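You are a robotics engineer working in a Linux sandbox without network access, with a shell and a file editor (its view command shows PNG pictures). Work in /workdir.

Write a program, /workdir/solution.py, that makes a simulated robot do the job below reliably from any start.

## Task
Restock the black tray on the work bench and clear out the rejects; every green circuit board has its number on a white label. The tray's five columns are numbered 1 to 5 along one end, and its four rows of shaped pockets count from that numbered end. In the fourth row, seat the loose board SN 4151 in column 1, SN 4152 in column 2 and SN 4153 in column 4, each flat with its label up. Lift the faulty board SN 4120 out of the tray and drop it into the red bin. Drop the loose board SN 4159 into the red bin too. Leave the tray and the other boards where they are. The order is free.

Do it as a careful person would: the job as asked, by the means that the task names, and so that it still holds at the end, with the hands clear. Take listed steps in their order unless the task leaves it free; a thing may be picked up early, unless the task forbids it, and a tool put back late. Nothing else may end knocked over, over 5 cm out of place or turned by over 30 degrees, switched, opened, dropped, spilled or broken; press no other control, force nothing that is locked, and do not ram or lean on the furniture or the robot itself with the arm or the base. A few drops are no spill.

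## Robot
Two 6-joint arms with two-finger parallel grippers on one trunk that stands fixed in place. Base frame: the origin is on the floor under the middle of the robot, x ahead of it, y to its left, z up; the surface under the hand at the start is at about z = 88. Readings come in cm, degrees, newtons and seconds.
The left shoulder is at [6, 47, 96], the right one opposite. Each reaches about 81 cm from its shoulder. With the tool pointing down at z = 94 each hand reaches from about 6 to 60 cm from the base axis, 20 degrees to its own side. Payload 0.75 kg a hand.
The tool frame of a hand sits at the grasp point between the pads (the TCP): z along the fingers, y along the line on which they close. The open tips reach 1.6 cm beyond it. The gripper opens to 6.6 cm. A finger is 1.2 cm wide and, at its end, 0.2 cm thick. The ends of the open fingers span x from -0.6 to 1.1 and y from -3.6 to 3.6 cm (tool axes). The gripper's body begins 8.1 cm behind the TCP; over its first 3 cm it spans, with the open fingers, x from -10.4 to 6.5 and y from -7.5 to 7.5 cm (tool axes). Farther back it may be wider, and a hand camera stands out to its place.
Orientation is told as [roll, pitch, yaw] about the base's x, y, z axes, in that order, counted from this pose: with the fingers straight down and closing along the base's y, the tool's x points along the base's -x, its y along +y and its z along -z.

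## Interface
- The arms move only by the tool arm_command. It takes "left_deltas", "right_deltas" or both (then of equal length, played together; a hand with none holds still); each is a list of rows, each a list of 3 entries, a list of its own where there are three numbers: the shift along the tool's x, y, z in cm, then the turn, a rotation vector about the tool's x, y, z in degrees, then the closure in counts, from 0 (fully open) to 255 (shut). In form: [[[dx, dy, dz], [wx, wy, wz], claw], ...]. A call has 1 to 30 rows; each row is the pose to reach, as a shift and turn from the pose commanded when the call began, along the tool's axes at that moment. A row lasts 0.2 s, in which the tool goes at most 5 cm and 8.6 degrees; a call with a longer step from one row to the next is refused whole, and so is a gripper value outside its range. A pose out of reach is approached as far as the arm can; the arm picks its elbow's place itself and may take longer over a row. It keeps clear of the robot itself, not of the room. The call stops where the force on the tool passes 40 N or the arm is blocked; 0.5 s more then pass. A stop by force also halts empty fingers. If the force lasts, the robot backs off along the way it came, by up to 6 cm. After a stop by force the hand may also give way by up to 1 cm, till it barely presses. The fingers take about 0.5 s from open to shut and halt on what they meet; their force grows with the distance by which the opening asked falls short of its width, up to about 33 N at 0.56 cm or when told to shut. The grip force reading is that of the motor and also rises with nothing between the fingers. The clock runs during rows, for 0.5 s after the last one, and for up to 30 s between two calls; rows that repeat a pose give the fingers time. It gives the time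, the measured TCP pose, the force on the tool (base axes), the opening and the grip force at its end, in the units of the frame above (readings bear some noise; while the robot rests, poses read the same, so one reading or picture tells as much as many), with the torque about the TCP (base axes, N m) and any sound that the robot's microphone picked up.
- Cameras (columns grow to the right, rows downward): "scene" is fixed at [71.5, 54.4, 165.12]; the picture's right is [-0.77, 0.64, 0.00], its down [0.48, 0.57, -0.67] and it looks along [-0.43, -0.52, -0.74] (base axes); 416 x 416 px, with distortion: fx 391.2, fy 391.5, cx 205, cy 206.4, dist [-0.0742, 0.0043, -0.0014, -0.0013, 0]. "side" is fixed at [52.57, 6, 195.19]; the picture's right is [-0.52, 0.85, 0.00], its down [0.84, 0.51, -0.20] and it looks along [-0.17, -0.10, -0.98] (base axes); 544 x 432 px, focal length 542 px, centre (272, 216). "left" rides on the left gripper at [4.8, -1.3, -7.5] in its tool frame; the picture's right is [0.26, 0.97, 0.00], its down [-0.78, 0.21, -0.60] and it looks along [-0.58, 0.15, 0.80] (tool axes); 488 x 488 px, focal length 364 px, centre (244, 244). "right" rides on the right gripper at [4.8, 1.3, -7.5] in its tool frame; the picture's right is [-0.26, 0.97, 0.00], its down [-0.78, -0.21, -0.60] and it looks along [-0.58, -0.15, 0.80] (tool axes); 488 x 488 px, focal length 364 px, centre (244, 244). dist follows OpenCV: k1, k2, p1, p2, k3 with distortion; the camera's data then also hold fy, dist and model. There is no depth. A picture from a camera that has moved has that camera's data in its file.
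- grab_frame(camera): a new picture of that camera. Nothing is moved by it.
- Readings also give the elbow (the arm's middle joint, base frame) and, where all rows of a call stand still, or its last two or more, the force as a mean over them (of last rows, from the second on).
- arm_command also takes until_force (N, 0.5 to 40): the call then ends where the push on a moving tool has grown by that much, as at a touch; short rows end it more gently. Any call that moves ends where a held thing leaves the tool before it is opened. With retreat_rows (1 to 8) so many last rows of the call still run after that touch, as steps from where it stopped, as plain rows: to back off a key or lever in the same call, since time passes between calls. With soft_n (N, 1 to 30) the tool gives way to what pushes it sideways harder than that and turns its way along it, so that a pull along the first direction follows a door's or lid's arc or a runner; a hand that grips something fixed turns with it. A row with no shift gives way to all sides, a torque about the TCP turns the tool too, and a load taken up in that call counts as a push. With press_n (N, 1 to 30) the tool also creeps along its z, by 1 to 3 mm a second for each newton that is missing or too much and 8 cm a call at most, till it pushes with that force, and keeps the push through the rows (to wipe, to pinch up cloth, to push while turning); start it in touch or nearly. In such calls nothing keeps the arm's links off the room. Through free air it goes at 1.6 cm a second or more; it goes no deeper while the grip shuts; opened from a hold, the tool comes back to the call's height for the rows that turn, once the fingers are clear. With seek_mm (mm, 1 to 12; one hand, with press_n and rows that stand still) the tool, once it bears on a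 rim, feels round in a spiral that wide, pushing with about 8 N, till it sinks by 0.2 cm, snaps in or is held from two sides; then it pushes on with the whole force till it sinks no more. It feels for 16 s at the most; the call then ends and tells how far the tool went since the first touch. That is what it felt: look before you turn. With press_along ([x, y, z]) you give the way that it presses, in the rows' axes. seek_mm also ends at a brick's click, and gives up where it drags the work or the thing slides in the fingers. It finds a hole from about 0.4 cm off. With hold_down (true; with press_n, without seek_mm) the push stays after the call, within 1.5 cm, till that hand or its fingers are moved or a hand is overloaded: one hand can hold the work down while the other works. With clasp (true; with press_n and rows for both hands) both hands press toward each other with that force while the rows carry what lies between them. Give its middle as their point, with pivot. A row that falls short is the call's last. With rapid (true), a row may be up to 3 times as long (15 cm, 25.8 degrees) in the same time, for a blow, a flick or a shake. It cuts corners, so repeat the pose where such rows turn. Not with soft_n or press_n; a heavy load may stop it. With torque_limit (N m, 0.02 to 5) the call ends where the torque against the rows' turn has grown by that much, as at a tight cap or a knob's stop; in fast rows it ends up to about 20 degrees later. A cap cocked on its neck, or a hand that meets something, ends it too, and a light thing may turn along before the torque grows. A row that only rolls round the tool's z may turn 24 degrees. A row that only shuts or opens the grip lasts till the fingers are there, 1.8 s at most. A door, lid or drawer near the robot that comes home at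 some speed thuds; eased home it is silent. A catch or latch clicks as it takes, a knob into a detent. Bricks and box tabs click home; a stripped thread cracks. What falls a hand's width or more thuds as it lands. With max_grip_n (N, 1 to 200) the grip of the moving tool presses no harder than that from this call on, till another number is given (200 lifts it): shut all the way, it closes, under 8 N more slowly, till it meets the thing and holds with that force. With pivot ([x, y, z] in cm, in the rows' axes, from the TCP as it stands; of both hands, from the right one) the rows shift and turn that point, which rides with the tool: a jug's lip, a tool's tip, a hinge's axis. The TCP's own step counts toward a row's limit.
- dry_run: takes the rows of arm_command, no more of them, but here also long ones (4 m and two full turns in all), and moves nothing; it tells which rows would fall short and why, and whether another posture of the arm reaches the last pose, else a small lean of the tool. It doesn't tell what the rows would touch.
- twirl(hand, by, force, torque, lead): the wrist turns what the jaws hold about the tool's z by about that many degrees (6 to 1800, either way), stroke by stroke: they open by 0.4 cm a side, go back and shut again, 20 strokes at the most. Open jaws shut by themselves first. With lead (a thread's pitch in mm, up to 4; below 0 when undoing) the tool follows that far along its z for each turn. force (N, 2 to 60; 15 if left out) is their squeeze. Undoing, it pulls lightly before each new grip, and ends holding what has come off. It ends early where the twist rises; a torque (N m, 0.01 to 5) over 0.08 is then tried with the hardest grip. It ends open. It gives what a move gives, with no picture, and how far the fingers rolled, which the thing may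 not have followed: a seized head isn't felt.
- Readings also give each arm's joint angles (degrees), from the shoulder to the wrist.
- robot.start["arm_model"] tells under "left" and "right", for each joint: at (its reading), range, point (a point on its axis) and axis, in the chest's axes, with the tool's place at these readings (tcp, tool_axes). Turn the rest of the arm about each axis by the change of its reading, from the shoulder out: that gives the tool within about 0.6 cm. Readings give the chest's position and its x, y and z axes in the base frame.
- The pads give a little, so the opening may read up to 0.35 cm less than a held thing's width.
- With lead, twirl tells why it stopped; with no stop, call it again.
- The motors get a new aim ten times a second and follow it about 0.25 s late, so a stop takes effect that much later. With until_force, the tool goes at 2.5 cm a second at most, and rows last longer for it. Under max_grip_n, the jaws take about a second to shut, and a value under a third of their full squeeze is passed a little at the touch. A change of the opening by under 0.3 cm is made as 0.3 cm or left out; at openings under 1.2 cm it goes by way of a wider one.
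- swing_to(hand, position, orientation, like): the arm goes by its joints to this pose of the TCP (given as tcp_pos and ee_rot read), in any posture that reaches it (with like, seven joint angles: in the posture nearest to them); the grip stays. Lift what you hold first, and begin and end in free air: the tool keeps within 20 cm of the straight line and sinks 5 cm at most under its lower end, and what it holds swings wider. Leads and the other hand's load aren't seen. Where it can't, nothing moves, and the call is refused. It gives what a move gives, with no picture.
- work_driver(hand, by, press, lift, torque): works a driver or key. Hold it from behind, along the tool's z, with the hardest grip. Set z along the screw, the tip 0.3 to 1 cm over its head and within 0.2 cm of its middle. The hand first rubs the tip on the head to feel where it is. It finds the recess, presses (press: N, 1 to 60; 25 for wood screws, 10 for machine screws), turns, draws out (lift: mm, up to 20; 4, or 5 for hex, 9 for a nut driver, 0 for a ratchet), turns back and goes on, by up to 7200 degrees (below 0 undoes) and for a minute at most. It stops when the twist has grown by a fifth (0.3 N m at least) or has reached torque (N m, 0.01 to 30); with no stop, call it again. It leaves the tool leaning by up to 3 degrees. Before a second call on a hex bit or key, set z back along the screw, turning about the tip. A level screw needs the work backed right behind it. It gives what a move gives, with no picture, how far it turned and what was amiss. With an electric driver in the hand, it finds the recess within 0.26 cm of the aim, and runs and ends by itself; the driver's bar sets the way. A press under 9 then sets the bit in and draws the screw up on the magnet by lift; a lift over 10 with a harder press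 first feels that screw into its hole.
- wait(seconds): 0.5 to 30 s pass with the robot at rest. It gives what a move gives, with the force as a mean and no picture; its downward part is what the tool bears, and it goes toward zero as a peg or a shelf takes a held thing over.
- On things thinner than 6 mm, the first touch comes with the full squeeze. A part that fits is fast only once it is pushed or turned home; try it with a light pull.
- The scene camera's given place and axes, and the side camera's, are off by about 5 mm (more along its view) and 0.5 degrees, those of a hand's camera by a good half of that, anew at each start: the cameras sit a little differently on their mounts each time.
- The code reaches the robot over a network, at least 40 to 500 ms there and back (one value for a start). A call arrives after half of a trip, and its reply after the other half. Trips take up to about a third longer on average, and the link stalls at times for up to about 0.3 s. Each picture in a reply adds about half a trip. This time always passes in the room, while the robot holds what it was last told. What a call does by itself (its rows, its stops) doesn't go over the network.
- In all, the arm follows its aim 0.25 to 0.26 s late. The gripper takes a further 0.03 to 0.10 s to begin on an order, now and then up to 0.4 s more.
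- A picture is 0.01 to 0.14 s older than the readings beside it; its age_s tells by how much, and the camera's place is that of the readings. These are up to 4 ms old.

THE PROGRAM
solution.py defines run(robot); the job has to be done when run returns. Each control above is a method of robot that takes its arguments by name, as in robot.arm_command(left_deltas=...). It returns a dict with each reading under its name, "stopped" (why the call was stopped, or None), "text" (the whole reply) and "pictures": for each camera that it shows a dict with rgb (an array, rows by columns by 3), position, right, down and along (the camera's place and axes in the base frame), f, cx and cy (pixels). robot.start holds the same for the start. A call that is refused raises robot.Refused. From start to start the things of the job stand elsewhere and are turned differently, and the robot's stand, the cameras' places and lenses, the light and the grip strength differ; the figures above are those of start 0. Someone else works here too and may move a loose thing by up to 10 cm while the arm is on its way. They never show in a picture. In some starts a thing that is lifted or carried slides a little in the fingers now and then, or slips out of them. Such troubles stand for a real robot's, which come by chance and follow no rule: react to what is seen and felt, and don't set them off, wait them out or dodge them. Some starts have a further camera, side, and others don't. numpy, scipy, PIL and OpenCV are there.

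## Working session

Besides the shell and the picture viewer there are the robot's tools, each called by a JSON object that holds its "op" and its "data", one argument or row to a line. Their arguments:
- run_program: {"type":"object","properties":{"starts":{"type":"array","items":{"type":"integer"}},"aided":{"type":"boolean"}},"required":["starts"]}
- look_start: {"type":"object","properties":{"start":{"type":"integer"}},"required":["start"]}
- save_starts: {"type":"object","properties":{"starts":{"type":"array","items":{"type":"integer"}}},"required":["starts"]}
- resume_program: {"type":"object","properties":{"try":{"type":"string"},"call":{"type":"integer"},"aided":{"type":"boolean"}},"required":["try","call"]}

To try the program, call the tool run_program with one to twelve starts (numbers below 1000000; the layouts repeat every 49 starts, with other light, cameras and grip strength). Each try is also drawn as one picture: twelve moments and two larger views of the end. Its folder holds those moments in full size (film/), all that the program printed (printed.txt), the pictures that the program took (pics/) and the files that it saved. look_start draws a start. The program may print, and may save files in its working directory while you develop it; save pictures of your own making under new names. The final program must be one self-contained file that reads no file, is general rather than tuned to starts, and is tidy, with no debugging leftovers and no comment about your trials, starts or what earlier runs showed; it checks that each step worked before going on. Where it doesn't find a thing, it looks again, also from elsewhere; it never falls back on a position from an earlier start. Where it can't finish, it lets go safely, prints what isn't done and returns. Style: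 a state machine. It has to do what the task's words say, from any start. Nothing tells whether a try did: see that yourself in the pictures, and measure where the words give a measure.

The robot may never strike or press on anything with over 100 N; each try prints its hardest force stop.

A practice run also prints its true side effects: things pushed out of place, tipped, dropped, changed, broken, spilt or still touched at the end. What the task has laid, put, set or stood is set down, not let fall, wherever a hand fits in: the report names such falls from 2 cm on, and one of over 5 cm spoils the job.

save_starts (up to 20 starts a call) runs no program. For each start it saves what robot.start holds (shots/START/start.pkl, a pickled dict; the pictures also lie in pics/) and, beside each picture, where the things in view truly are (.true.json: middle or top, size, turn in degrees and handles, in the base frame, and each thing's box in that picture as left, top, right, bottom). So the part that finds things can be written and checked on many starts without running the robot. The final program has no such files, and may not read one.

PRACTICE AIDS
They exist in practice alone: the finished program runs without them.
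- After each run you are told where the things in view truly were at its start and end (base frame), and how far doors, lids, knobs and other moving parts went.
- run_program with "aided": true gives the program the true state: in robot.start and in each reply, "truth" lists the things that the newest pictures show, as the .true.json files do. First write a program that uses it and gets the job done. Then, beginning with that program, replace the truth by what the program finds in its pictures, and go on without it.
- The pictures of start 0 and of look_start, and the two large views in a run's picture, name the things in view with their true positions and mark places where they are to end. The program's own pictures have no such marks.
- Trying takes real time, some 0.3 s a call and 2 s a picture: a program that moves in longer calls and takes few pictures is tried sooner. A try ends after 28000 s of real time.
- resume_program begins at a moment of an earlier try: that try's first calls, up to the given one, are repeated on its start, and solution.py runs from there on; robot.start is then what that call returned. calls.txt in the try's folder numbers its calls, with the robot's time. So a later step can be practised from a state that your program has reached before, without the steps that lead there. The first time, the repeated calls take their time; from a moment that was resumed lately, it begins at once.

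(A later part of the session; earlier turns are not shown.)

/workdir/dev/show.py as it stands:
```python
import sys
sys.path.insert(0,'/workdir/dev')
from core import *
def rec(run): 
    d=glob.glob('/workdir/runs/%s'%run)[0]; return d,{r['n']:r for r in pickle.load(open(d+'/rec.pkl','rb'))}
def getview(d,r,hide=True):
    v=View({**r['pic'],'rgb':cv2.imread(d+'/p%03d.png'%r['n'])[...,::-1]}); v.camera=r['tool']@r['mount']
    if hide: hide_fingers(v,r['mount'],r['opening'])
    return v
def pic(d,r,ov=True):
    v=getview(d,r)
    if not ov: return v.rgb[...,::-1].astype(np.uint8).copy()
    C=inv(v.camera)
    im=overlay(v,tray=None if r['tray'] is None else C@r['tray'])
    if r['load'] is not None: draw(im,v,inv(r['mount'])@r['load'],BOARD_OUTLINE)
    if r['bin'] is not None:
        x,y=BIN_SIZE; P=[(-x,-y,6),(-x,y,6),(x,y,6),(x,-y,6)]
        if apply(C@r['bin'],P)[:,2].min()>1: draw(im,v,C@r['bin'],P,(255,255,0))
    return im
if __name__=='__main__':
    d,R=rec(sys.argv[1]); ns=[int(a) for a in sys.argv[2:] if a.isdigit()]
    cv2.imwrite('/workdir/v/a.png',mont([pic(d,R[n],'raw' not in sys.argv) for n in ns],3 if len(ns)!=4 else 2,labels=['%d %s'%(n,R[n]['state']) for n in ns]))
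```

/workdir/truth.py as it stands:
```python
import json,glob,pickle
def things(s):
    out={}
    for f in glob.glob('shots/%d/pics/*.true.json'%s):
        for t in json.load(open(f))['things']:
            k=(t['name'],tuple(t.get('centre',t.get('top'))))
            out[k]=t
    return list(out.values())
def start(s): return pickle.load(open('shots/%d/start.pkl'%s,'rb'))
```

View /workdir/start0/pics/000_side.png

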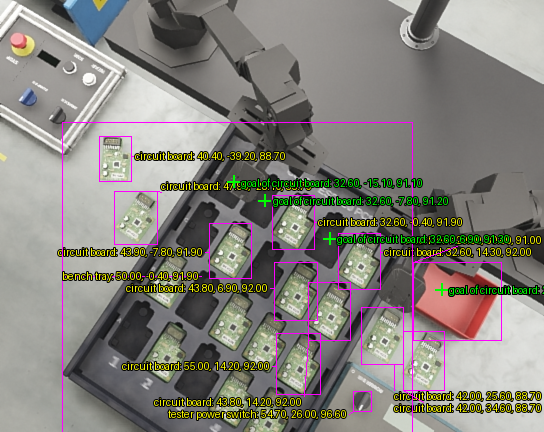

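```bash
cd /workdir && python3 dev/layouts.py; grep -v "  play" runs/007_start5/log.txt | cut -c1-200 | head -150; ls runs/007_start5 | grep -v "^p[0-9]"
```

```text
 0 tray  50.0  -0.4 bin -20.5  31.0  -90 |  -9.6 -38.8   29 |  -2.1 -27.7   -2 |  -8.0  26.0    0 d3.3 |  -8.0  35.0    0 d3.3
 1 tray  60.0  -2.1 bin -20.5  31.0  -90 |  -9.4 -38.3   83 |  -9.4 -26.0   -2 |  -8.0  26.0    0 d3.3 |  -8.0  35.0    0 d3.3
 2 tray  53.0  -2.0 bin -20.5  31.0  -90 |  -4.7 -36.3  -31 | -17.3 -35.4 -175 |  -8.0  26.0    0 d3.3 |  -8.0  35.0    0 d3.3
 3 tray  50.0  -1.7 bin -20.5  31.0  -90 |  -9.0 -39.8 -137 | -21.4 -38.2   30 |  -8.0  26.0    0 d3.3 |  -8.0  35.0    0 d3.3
 4 tray  55.0   3.1 bin -21.8  33.9  108 |  -5.8 -37.1  -19 |  -9.1 -27.6   -9 |  -8.0  26.0    0 d3.9 |  -8.0  35.0    0 d4.2
 5 tray  50.0  -0.2 bin -21.2  31.9 -101 | -21.0 -35.0  165 |  -2.9 -28.3 -126 |  -8.0  26.3    0 d5.1 |  -8.0  35.3    0 d3.4
 6 tray  68.6  -2.0 bin -24.3  32.0  111 |  -6.4 -36.3    8 | -16.4 -26.3  177 |  -8.0  26.0    0 d4.9 |  -8.0  35.0    0 d7.0
 7 tray  62.2  -2.0 bin -20.5  31.0  -90 | -12.1 -30.5 -171 |  -1.0 -27.3    4 |  -8.0  26.0    0 d3.3 |  -8.0  35.0    0 d3.3
 8 tray  50.0  -2.5 bin -20.5  31.0  -90 | -10.6 -39.0 -157 |  -6.9 -26.8  174 |  -8.0  26.0    0 d3.3 |  -8.0  35.0    0 d3.3
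 9 tray  50.0  -4.6 bin -20.5  31.0  -90 | -19.2 -35.9    2 |  -7.0 -26.0    0 |  -8.0  26.0    0 d3.3 |  -8.0  35.0    0 d3.3
10 tray  55.0 -15.2 bin -20.5  31.0  -90 |  -4.2 -34.5 -175 |  -6.4 -25.8  179 |  -8.0  26.0    0 d3.3 |  -8.0  35.0    0 d3.3
11 tray  60.0  -2.8 bin -21.7  32.7   94 | -14.1 -37.3   79 |  -5.7 -25.5 -178 |  -8.0  26.0    0 d4.0 |  -8.0  35.0    0 d4.6
12 tray  55.0  -8.6 bin -20.5  31.0  -90 | -16.2 -37.6  109 | -14.6 -27.4   -4 |  -8.0  26.0    0 d3.3 |  -8.0  35.0    0 d3.3
13 tray  50.0  -3.6 bin -21.3  34.0  -77 |  -7.0 -35.7   20 |  -7.0 -26.0    0 |  -8.0  26.0    0 d3.5 |  -8.0  35.0    0 d3.9
14 tray  60.0  -3.2 bin -21.5  38.4  100 |  -9.2 -37.6  -99 |  -7.0 -26.0    0 |  -8.0  26.0    0 d7.1 |  -8.0  35.0    0 d3.4
15 tray  50.0  -4.2 bin -20.5  31.0  -90 | -21.8 -35.2  105 |  -3.5 -33.9  -74 |  -8.0  26.0    0 d3.3 |  -8.0  35.0    0 d3.3
16 tray  50.0  -5.0 bin -20.9  40.2  -85 | -20.4 -43.0  105 |  -7.0 -26.0    0 |  -8.0  26.0    0 d8.3 |  -8.0  35.0    0 d3.2
17 tray  50.0  -4.1 bin -20.5  31.0  -90 | -18.6 -27.4    3 |  -5.3 -26.5 -180 |  -8.0  26.0    0 d3.3 |  -8.0  35.0    0 d3.3
18 tray  53.4  -7.0 bin -23.9  36.8  176 |  -8.6 -36.0 -146 | -13.4 -26.0   -5 |  -8.0  26.0    0 d7.3 |  -8.0  35.0    0 d4.6
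19 tray  55.0  -9.2 bin -20.5  31.0  -90 | -15.7 -28.6  128 |  -4.1 -27.4 -176 |  -8.0  26.0    0 d3.3 |  -8.0  35.0    0 d3.3
20 tray  50.0  -6.3 bin -20.5  31.2  -90 |  -9.0 -39.0  161 | -10.3 -26.1   10 |  -8.0  26.2    0 d3.3 |  -8.0  35.2    0 d3.3
21 tray  57.8   3.0 bin -20.5  31.0  -90 | -20.8 -33.6  -40 |  -7.0 -26.0    0 |  -8.0  26.0    0 d3.3 |  -8.0  35.0    0 d3.3
22 tray  50.0   4.5 bin -20.5  31.0  -90 | -10.3 -43.5    2 | -17.7 -33.0   10 |  -8.0  26.0    0 d3.3 |  -8.0  35.0    0 d3.3
23 tray  55.0   0.0 bin -20.0  37.7  -89 | -22.0 -32.2   -2 |  -4.0 -27.8   -2 |  -8.0  26.0    0 d5.5 |  -8.0  35.0    0 d2.8
24 tray  53.7  -7.0 bin -23.2  42.2  -13 |  -8.2 -30.6 -157 | -20.2 -28.6  -23 |  -8.0  26.0    0 d11.1 |  -8.0  35.0    0 d5.3
25 tray  50.0  -8.0 bin -20.5  31.0  -90 | -11.5 -39.8 -142 |  -8.4 -27.0    0 |  -8.0  26.0    0 d3.3 |  -8.0  35.0    0 d3.3
26 tray  50.0   4.5 bin -20.5  31.0  -90 |  -4.9 -37.0 -155 | -18.4 -30.9 -161 |  -8.0  26.0    0 d3.3 |  -8.0  35.0    0 d3.3
27 tray  55.0  -2.2 bin -20.5  31.0  -90 | -15.5 -38.3   30 |  -2.1 -30.3  -72 |  -8.0  26.0    0 d3.3 |  -8.0  35.0    0 d3.3
28 tray  50.0  -3.3 bin -22.0  32.9   99 |  -6.6 -39.1   98 | -17.4 -26.8  175 |  -8.0  26.0    0 d3.8 |  -8.0  35.0    0 d4.9
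29 tray  55.0  -0.2 bin -20.5  31.0  -90 |  -8.5 -36.1   27 | -13.9 -26.4  -12 |  -8.0  26.0    0 d3.3 |  -8.0  35.0    0 d3.3
30 tray  50.0  -7.8 bin -20.5  31.0  -90 |  -8.0 -39.9  116 |  -7.0 -26.0    0 |  -8.0  26.0    0 d3.3 |  -8.0  35.0    0 d3.3
31 tray  50.0 -15.1 bin -20.5  31.0  -90 |  -7.2 -34.7  163 |  -7.0 -26.0    0 |  -8.0  26.0    0 d3.3 |  -8.0  35.0    0 d3.3
32 tray  62.9  -7.0 bin -24.1  35.8  -95 | -19.9 -31.4  -22 |  -5.3 -27.6    2 |  -8.0  26.0    0 d8.0 |  -8.0  35.0    0 d7.0
33 tray  52.6 -12.0 bin -23.5  32.2 -177 | -21.4 -35.3 -106 |  -7.0 -26.0    0 |  -8.0  26.0    0 d4.2 |  -8.0  35.0    0 d4.2
34 tray  58.1  -2.0 bin -24.0  40.2  -81 | -23.0 -32.8  -16 |  -7.0 -26.0    0 |  -8.0  26.0    0 d9.9 |  -8.0  35.0    0 d5.7
35 tray  50.0  -9.8 bin -20.5  31.0  -90 |  -4.6 -30.0  166 | -22.5 -28.6  145 |  -8.0  26.0    0 d3.3 |  -8.0  35.0    0 d3.3
36 tray  50.0   4.4 bin -20.0  34.2   90 | -19.1 -38.6 -151 |  -7.0 -26.0    0 |  -8.0  26.0    0 d3.1 |  -8.0  35.0    0 d2.8
37 tray  53.3  -2.0 bin -25.3  35.3   99 | -20.3 -33.5   37 |  -7.0 -26.0    0 |  -8.0  26.0    0 d7.7 |  -8.0  35.0    0 d7.8
38 tray  60.0  -3.0 bin -22.3  33.6 -102 | -21.2 -34.2   53 |  -8.7 -26.8   -4 |  -8.0  26.0    0 d6.7 |  -8.0  35.0    0 d4.8
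39 tray  50.0  -4.5 bin -22.1  35.2   85 |  -7.8 -31.8  -17 | -17.8 -29.5   82 |  -8.0  26.0    0 d5.9 |  -8.0  35.0    0 d5.0
   0    0.0 MAKE_ROOM 
   3   12.1 LOCATE_TRAY 
   5   18.0   p1 l tcp[ 31.97   9.86 114.5 ] op6.59 
   5   18.0 CALIBRATE 
   7   23.1   p2 l tcp[ 31.35  11.85 106.85] op6.59 
   9   29.3   p3 l tcp[ 33.41  11.8  103.81] op6.59 tray d[ 0.04 -0.34 -0.08] 0.70 sd[0.02 0.01 0.04] 
  11   33.8   p4 l tcp[ 32.21  12.06 102.68] op6.59 tray d[-0.23 -0.08  0.12] 0.43 sd[0.02 0.02 0.05] 
  13   36.7   p5 l tcp[ 36.82  12.64 108.61] op6.59 tray d[ 0.15 -0.18 -0.02] 0.28 sd[0.02 0.01 0.03] 
  16   45.7   p6 l tcp[ 29.22  12.15 112.79] op6.59 tray d[ 0.11  0.33 -0.03] 0.27 sd[0.03 0.02 0.06] 
  16   45.7     cal [-0.    0.22  0.44 -3.48 -1.61 -3.12] [ 0.  0.  0.  0. -0.  0.] 88.13 rms 0.47 [51.47  0.9  92.54] rpy[0.1 0.  1.2] [array([0., 0., 0.]), array([0., 0., 0.])]
  16   45.7     bin False False [29.53 33.02] 83
  16   45.7     scan [((42.7, 36.1, 87.9), 1, None)] [(2, 5), (2, 4), (3, 5), (3, 4), (4, 5)]
  18   53.1   p7 l tcp[ 37.37  33.18 112.96] op6.59 
  18   53.1     bin True True [29.29 31.94] 81
  18   53.1     scan [((42.6, 35.9, 88.0), 1, None), ((42.8, 26.9, 87.9), 2, None)] [(2, 5), (2, 4), (3, 5), (3, 4), (4, 5)]
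  22   65.6   p8 r tcp[ 33.68  -5.45 106.27] op6.59 
  25   72.9   p9 r tcp[ 33.48  -5.54 103.81] op6.59 
  27   78.7   p10 r tcp[ 32.34  -5.57 102.26] op6.59 
  29   82.7   p11 r tcp[ 37.33  -5.52 108.12] op6.59 
  32   92.5   p12 r tcp[ 29.42  -5.74 112.52] op6.59 
  32   92.5 SETBACK calibrate the right camera saw too little of the tray
  32   92.5 RECOVER 
  32   92.5 LOCATE_TRAY 
  36  108.0   p13 l tcp[ 31.76  10.04 114.88] op6.59 tray d[-0.05 -0.08  0.03] 0.10 sd[0.02 0.01 0.05] 
  36  108.0 CALIBRATE 
  38  112.9   p14 l tcp[ 31.7   11.04 106.63] op6.59 tray d[ 0.04  0.13 -0.05] 0.15 sd[0.02 0.01 0.05] 
  40  117.4   p15 l tcp[ 31.69  11.21 103.92] op6.59 tray d[-0.03 -0.03 -0.03] 0.12 sd[0.02 0.01 0.04] 
  42  122.1   p16 l tcp[ 30.65  11.33 102.61] op6.59 tray d[0.05 0.01 0.08] 0.18 sd[0.02 0.02 0.05] 
  44  125.1   p17 l tcp[ 35.76  11.6  108.88] op6.59 tray d[ 0.02 -0.15 -0.01] 0.28 sd[0.02 0.01 0.03] 
  44  125.1     cal [ 2.24  0.41 -0.08 -3.61 -1.25 -2.91] [-0.14 -0.48  0.22 -0.8   1.81 -0.57] 88.14 rms 0.25 [49.53 -0.92 92.53] rpy[ 0.2  0.1 -0.9] [array([ 0.17, -0.07,  0.11]), array([0., 0., 0.]
  47  134.1   p18 l tcp[ 27.76  11.29 112.46] op6.59 tray d[ 0.04  0.05 -0.01] 0.21 sd[0.03 0.02 0.06] 
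  47  134.1     scan [((42.0, 34.6, 87.9), -1, None), ((42.1, 25.6, 88.1), 0, None)] [(2, 5), (2, 4), (3, 5), (3, 4), (4, 5), (4, 3)]
  49  141.2   p19 l tcp[ 37.05  32.17 113.08] op6.59 
  49  141.2     scan [((42.2, 34.6, 87.9), -1, None), ((42.1, 25.6, 88.0), 0, None)] [(2, 5), (2, 4), (3, 5), (3, 4), (4, 5), (4, 3)]
  53  153.5   p20 r tcp[ 31.2   -6.33 106.52] op6.59 tray d[ 0.02 -0.13  0.33] 0.22 sd[0.02 0.01 0.04] 
  55  158.2   p21 r tcp[ 31.54  -6.36 104.3 ] op6.59 tray d[-0.07  0.01 -0.04] 0.35 sd[0.02 0.02 0.04] 
  57  162.9   p22 r tcp[ 30.51  -6.29 102.4 ] op6.59 tray d[ 0.02 -0.02 -0.03] 0.06 sd[0.02 0.02 0.06] 
  59  166.3   p23 r tcp[ 35.51  -6.55 108.45] op6.59 tray d[-0.07  0.04  0.02] 0.18 sd[0.02 0.01 0.04] 
  62  175.4   p24 r tcp[ 27.54  -6.16 112.69] op6.59 tray d[ 0.07 -0.01 -0.06] 0.45 sd[0.02 0.01 0.04] 
  62  175.4     scan [((42.2, 34.7, 87.9), 0, None), ((42.1, 25.7, 88.0), 0, None)] [(2, 5), (2, 4), (3, 5), (3, 4), (4, 5), (4, 3), (2, 1), (2, 3), (3, 2)]
  65  184.3   p25 r tcp[ 36.24 -32.76 112.77] op6.59 tray d[0.05 0.19 0.12] 0.09 sd[0.09 0.1  0.22] 
  65  184.3     scan [((42.2, 34.7, 87.9), 0, None), ((42.1, 25.7, 88.0), 0, None), ((46.6, -28.7, 88.2), -127, None), ((28.5, -35.2, 88.4), 165, None)] [(2, 5), (2, 4), (3, 5), (3, 4), (4, 5), (4, 3)
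  65  184.3 INSPECT 
  68  192.6   p26 r tcp[ 29.34 -31.72  99.31] op6.59 
  68  192.6     watch True 4152 [ 28.41 -35.36  88.17] rpy[ -0.   -0.1 164.6] d0.29 tip [ 3.48 -1.9   9.25] [ 0.7 19.7 -0.2]
  68  192.6 APPROACH 4152
  71  197.3   p27 r tcp[ 32.   -35.13  99.41] op2.90 
  71  197.3     watch True 4152 [ 28.5  -35.33  88.18] rpy[ -0.2  -0.2 164.6] d0.10 tip [0.13 0.16 9.13] [ 0.4 -0.3  0.2]
  71  197.3 TAKE 4152
  73  200.8   p28 r tcp[ 32.12 -35.02  93.23] op2.90 
  73  200.8     watch True 4152 [ 28.5  -35.4   88.17] rpy[ -0.1  -0.2 164.5] d0.07 tip [ 0.06 -0.03  2.96] [-0.3 -0.5 -0. ]
  75  203.0   p29 r tcp[ 32.19 -35.1   91.32] op2.90 
  75  203.0     watch True 4152 [ 28.49 -35.44  88.18] rpy[ -0.3  -0.1 164.4] d0.04 tip [-0.06 -0.02  1.03] [ 0.1  0.1 -0.2]
  82  211.4   p30 r tcp[ 32.17 -35.05  90.05] op2.90 
  82  211.4     watch True 4152 [ 28.5  -35.43  88.17] rpy[ -0.4  -0.1 164.5] d0.02 tip [ 0.01  0.   -0.22] [-0.9  1.4 -0.3]
  83  213.4 LIFT 4152
  85  215.7   p31 r tcp[ 31.97 -35.19  91.89] op1.58 tip@board[-0.04  0.02 -0.22] r[-0.8  1.5 -0.2] 
  87  219.2   p32 r tcp[ 32.01 -35.24  99.63] op1.58 tip@board[-0.04  0.02 -0.23] r[-0.8  1.4 -0.2] 
  87  219.2 CARRY_TO_POCKET 4152
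  91  233.6   p33 r tcp[ 37.07 -13.2  100.42] op1.58 tray d[-0.04 -0.17 -0.05] 0.31 sd[0.03 0.03 0.08] tip@board[-0.04  0.02  0.08] r[ 0.   4.1 -0.1] 
  92  236.6 INSERT 4152
  94  238.7   p34 r tcp[28.85 -8.97 96.67] op1.58 tip@board[-0.04  0.02  0.08] r[ 0.   4.2 -0.2] 
  94  238.7     steer h3.20 mean [ 0.04  0.14 -0.16] max [0.06 0.18 0.18]
 101  247.7   p35 r tcp[28.83 -9.13 95.43] op1.58 tip@board[-0.04  0.01  0.04] r[-0.3  4.1 -0.2] 
 101  247.7     steer h1.80 mean [0.   0.03 0.02] max [0.01 0.03 0.05]
 104  251.4   p36 r tcp[28.81 -9.15 94.22] op1.58 tip@board[-0.04  0.01  0.06] r[-0.1  4.2 -0.2] 
 104  251.4     steer h0.70 mean [-0.    0.04 -0.06] max [0.01 0.05 0.1 ]
 107  254.5   p37 r tcp[28.81 -9.19 93.46] op1.58 tip@board[-0.05  0.02  0.1 ] r[ 0.2  4.3 -0.2] 
 107  254.5     steer h-0.05 mean [ 0.03 -0.01 -0.06] max [0.03 0.02 0.18]
 107  254.5 RELEASE 4152
 111  261.1   p38 r tcp[28.8  -9.24 99.15] op2.27 tray d[-0.13 -0.09 -0.13] 0.44 sd[0.02 0.03 0.06] 
 111  261.1     watch True 4152 [32.16 -7.77 91.24] rpy[ 0.4  0.2 -0.8] d0.21 tip [ 0.07 -0.03  5.84] [-0.6  4.3 -0.1]
 111  261.1 INSPECT 4152
 116  281.1   p39 r tcp[ 43.57 -26.96  98.96] op2.27 tray d[ 0.01  0.15 -0.02] 0.19 sd[0.24 0.31 0.46] 
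 116  281.1     watch True 4151 [ 46.61 -28.89  88.14] rpy[   0.     0.1 -126.9] d0.22 tip [ 3.68 -1.72  8.94] [-0.3 19.8 -0.4]
 116  281.1 APPROACH 4151
 120  288.9   p40 r tcp[ 48.26 -25.94  99.35] op2.88 
 120  288.9     watch True 4151 [ 46.6  -28.71  87.94] rpy[  -4.    -1.4 -126.3] d0.27 tip [ 0.43 -0.43  9.3 ] [  1.6 -21.5   0.4]
 120  288.9 TAKE 4151
 122  292.3   p41 r tcp[ 48.41 -25.78  92.74] op2.88 
 122  292.3     watch True 4151 [ 46.71 -28.85  88.22] rpy[  -0.6    0.2 -127.1] d0.33 tip [-0.03 -0.06  2.42] [ -1.7 -28.9  -0.1]
 129  301.2   p42 r tcp[ 48.54 -25.82  91.52] op2.88 
 129  301.2     watch True 4151 [ 46.73 -28.86  88.21] rpy[  -0.4    0.3 -127.1] d0.03 tip [-0.08  0.06  1.2 ] [ -1.3 -28.5   0.1]
 134  306.9   p43 r tcp[ 48.48 -25.75  91.37] op2.88 
 134  306.9     watch True 4151 [ 46.73 -28.86  88.22] rpy[  -0.5    0.3 -127.1] d0.01 tip [-0.07  0.02  1.03] [ -2.4 -27.3   0.3]
 137  310.2   p44 r tcp[ 48.35 -25.76  90.17] op2.88 
 137  310.2     watch True 4151 [ 46.72 -28.88  88.2 ] rpy[  -0.4    0.1 -127. ] d0.03 tip [ 0.   -0.07 -0.14] [ -2.  -27.    0.1]
 138  312.2 LIFT 4151
 140  314.5   p45 r tcp[ 48.06 -25.81  91.26] op1.58 tip@board[-0.03 -0.07 -0.16] r[ -2. -27.   0.] 
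 142  318.1   p46 r tcp[ 47.91 -25.77  99.56] op1.58 tip@board[-0.01 -0.11 -0.2 ] r[ -2.1 -27.1  -0.1] 
 142  318.1 CARRY_TO_POCKET 4151
 147  338.0   p47 r tcp[ 36.66 -20.89 101.14] op1.58 tray d[ 0.06 -0.06  0.06] 0.17 sd[0.04 0.05 0.21] tip@board[-0.02 -0.1  -0.19] r[ -1.8 -26.9  -0.2] 
 148  342.6 INSERT 4151
 150  344.9   p48 r tcp[ 28.64 -15.59  96.83] op1.58 tip@board[-0.02 -0.1  -0.19] r[ -1.6 -27.   -0.2] 
 150  344.9     steer h3.20 mean [-0.    0.1   0.34] max [0.   0.1  0.39]
 156  352.5   p49 r tcp[ 28.57 -15.67  94.89] op1.58 tip@board[-0.02 -0.1  -0.19] r[ -1.5 -26.9  -0.2] 
 156  352.5     steer h1.80 mean [-0.01  0.01 -0.02] max [0.01 0.01 0.34]
 159  355.8   p50 r tcp[ 28.69 -15.85  93.87] op1.58 tip@board[-0.03 -0.08 -0.17] r[ -1.2 -27.2  -0.1] 
 159  355.8     steer h0.70 mean [ 0.06 -0.07 -0.15] max [0.09 0.16 0.29]
 166  364.0   p51 r tcp[ 28.74 -15.8   93.18] op1.58 tip@board[-0.04 -0.06 -0.16] r[ -1.2 -26.7  -0.1] 
 166  364.0     steer h-0.05 mean [ 0.11 -0.15 -0.09] max [0.12 0.16 0.2 ]
 166  364.0 RELEASE 4151
 170  371.3   p52 r tcp[ 28.25 -15.77  99.51] op2.29 tray d[-0.25 -0.08 -0.01] 0.27 sd[0.05 0.17 0.21] 
 170  371.3     watch True 4151 [ 32.11 -15.28  91.18] rpy[ 0.4 -0.4 -0.7] d0.18 tip [-0.37  0.01  6.28] [ -0.3 -28.   -0.8]
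 170  371.3 INSPECT 4151
 175  388.4   p53 l tcp[42.19 30.89 99.14] op6.59 
 175  388.4     watch True None [42.19 34.7  88.05] rpy[ 0.1 -0.2 -0.5] d0.12 tip [ 3.48 -1.93  9.22] [ 0.4 20.2  0.3]
 175  388.4 INSPECT 
 177  392.1   p54 l tcp[44.17 31.33 99.09] op6.59 
 177  392.1     watch True 4159 [42.21 34.71 87.99] rpy[ 0.3 -0.3 -0.5] d0.06 tip [ 5.01 -1.57  9.22] [  5.7  19.4 -29.6]
 177  392.1 APPROACH 4159
 180  397.6   p55 l tcp[39.27 33.13 99.33] op2.90 
 180  397.6     watch True 4159 [42.22 34.79 88.05] rpy[ 0.3  0.2 -0.5] d0.10 tip [ 0.1  -0.03  9.28] [11.2 10.1 -1.1]
 180  397.6 TAKE 4159
 183  402.5   p56 l tcp[39.17 33.28 92.69] op2.90 
 183  402.5     watch True 4159 [42.21 34.77 88.03] rpy[ 0.1 -0.  -0.4] d0.03 tip [0.05 0.11 2.69] [11.9 10.3 -1.1]
 189  410.1   p57 l tcp[39.14 33.2  91.04] op2.90 
 189  410.1     watch True 4159 [42.23 34.76 88.05] rpy[-0.2  0.5 -0.5] d0.04 tip [-0.07  0.03  1.  ] [13.5 11.3 -1.2]
 191  412.1   p58 l tcp[39.27 33.12 90.17] op2.90 
 191  412.1     watch True 4159 [42.21 34.76 88.  ] rpy[ 0.4  0.2 -0.4] d0.06 tip [ 0.08 -0.03  0.2 ] [14.2 10.9 -0.9]
 192  414.1 LIFT 4159
 194  416.4   p59 l tcp[39.17 33.26 91.71] op1.62 tip@board[-0.06 -0.05  0.28] r[ 9.3 11.1  0.4] 
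 196  420.2   p60 l tcp[ 39.22  33.24 100.7 ] op1.62 tip@board[-0.06 -0.05  0.27] r[ 8.9 11.2  0.4] 
 196  420.2 CARRY_TO_BIN 4159
 199  429.6   p61 l tcp[ 24.45  27.01 106.95] op1.62 tip@board[-0.05 -0.06  0.21] r[ 8.5 11.3  0.3] 
 199  429.6     bin True True [29.29 31.94] 81
 199  429.6 DROP 4159
 205  442.4   p62 l tcp[27.72 34.55 99.26] op2.91 
 205  442.4 INSPECT 4159
 208  451.3   p63 l tcp[42.26 21.83 99.09] op2.91 tray d[-0.09 -0.16 -0.12] 0.54 sd[0.08 0.12 0.31] 
 208  451.3     watch True 4153 [42.03 25.7  88.01] rpy[ 0.  -0.4 -0.4] d0.13 tip [ 3.73 -1.99  9.2 ] [ 0.7 20.4 -0.3]
 208  451.3 APPROACH 4153
 210  454.4   p64 l tcp[39.03 24.2  99.05] op2.91 tray d[-0.05  0.14  0.12] 0.40 sd[0.05 0.13 0.16] 
 210  454.4     watch True 4153 [42.01 25.79 88.05] rpy[ 0.3  0.2 -0.4] d0.10 tip [ 0.19 -0.23  8.91] [ 7.8  0.2 -0.1]
 210  454.4 TAKE 4153
 212  457.8   p65 l tcp[38.87 24.58 93.17] op2.91 
 212  457.8     watch True 4153 [42.03 25.78 88.04] rpy[ 0.2  0.4 -0.5] d0.03 tip [0.01 0.11 3.02] [ 7.6 -0.2 -0.2]
 218  465.4   p66 l tcp[38.86 24.49 91.28] op2.91 
 218  465.4     watch True 4153 [42.04 25.78 88.07] rpy[ 0.2  0.6 -0.6] d0.03 tip [-0.01  0.    1.09] [ 8.   0.  -0.3]
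 222  470.2   p67 l tcp[38.92 24.39 90.04] op2.91 
 222  470.2     watch True 4153 [42.05 25.79 88.03] rpy[ 0.1  0.4 -0.4] d0.04 tip [ 0.02 -0.09 -0.1 ] [9.2 0.5 0.2]
 223  472.2 LIFT 4153
 225  474.5   p68 l tcp[38.85 24.51 91.48] op1.62 tip@board[-0.06 -0.09 -0.04] r[4.4 0.6 0.2] 
 227  478.3   p69 l tcp[ 38.9   24.46 100.63] op1.62 tray d[ 0.04 -0.01  0.02] 0.04 sd[0.05 0.12 0.14] tip@board[-0.06 -0.09 -0.04] r[4.3 0.6 0.2] 
 227  478.3 CARRY_TO_POCKET 4153
 229  482.8   p70 l tcp[ 35.37   5.54 102.35] op1.62 tray d[-0.2 -0.   0. ] 0.18 sd[0.02 0.02 0.05] tip@board[-0.05 -0.09 -0.05] r[4.  0.6 0.2] 
 230  485.6 INSERT 4153
 233  489.1   p71 l tcp[28.69  5.4  96.51] op1.62 tray d[ 0.01  0.02 -0.02] 0.15 sd[0.02 0.02 0.04] tip@board[-0.05 -0.09 -0.04] r[3.9 0.6 0.2] 
 233  489.1     steer h3.20 mean [ 0.07 -0.01 -0.15] max [0.08 0.02 0.22]
 240  497.8   p72 l tcp[28.64  5.34 95.25] op1.60 tray d[-0.01  0.01 -0.01] 0.06 sd[0.02 0.02 0.03] tip@board[-0.05 -0.09 -0.04] r[3.7 0.6 0.2] 
calls.txt
film
film.png
log.txt
pics
printed.txt
rec.pkl
solution.py
```

```bash
cd /workdir && python3 dev/show.py 007_start5 30 33 36 38 58 61 62 7 25 && cat runs/007_start5/printed.txt; cat runs/007_start6/printed.txt
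```

```text
Setback in calibrate: the right camera saw too little of the tray
The job is done.
pics 85 calls 289 sim 574 real 746
Setback in carry_to_pocket: the pocket is not in sight
Setback in carry_to_pocket: the pocket is not in sight
Setback in carry_to_pocket: the pocket is not in sight
Setback in carry_to_pocket: the right arm was stopped: stopped in row 6 (right hand): the held thing left the tool; the commanded pose is now the measured one
Setback in carry_to_pocket: the right arm was stopped: stopped in row 19 (right hand): the held thing left the tool; the commanded pose is now the measured one
Setback in approach: no grip suits both the board and its destination
Setback in approach: no grip suits both the board and its destination
Setback in approach: no grip suits both the board and its destination
Setback in carry_to_pocket: the left arm was stopped: stopped in row 9 (left hand): the held thing left the tool; the commanded pose is now the measured one
Setback in approach: no grip suits both the board and its destination
Setback in approach: no grip suits both the board and its destination
Setback in approach: no grip suits both the board and its destination
Setback in approach: no grip suits both the board and its destination
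Setback in approach: no grip suits both the board and its destination
Setback in approach: no grip suits both the board and its destination
Not done: SN 4151 into row 4, column 1; SN 4153 into row 4, column 4
pics 109 calls 324 sim 582 real 1000
```

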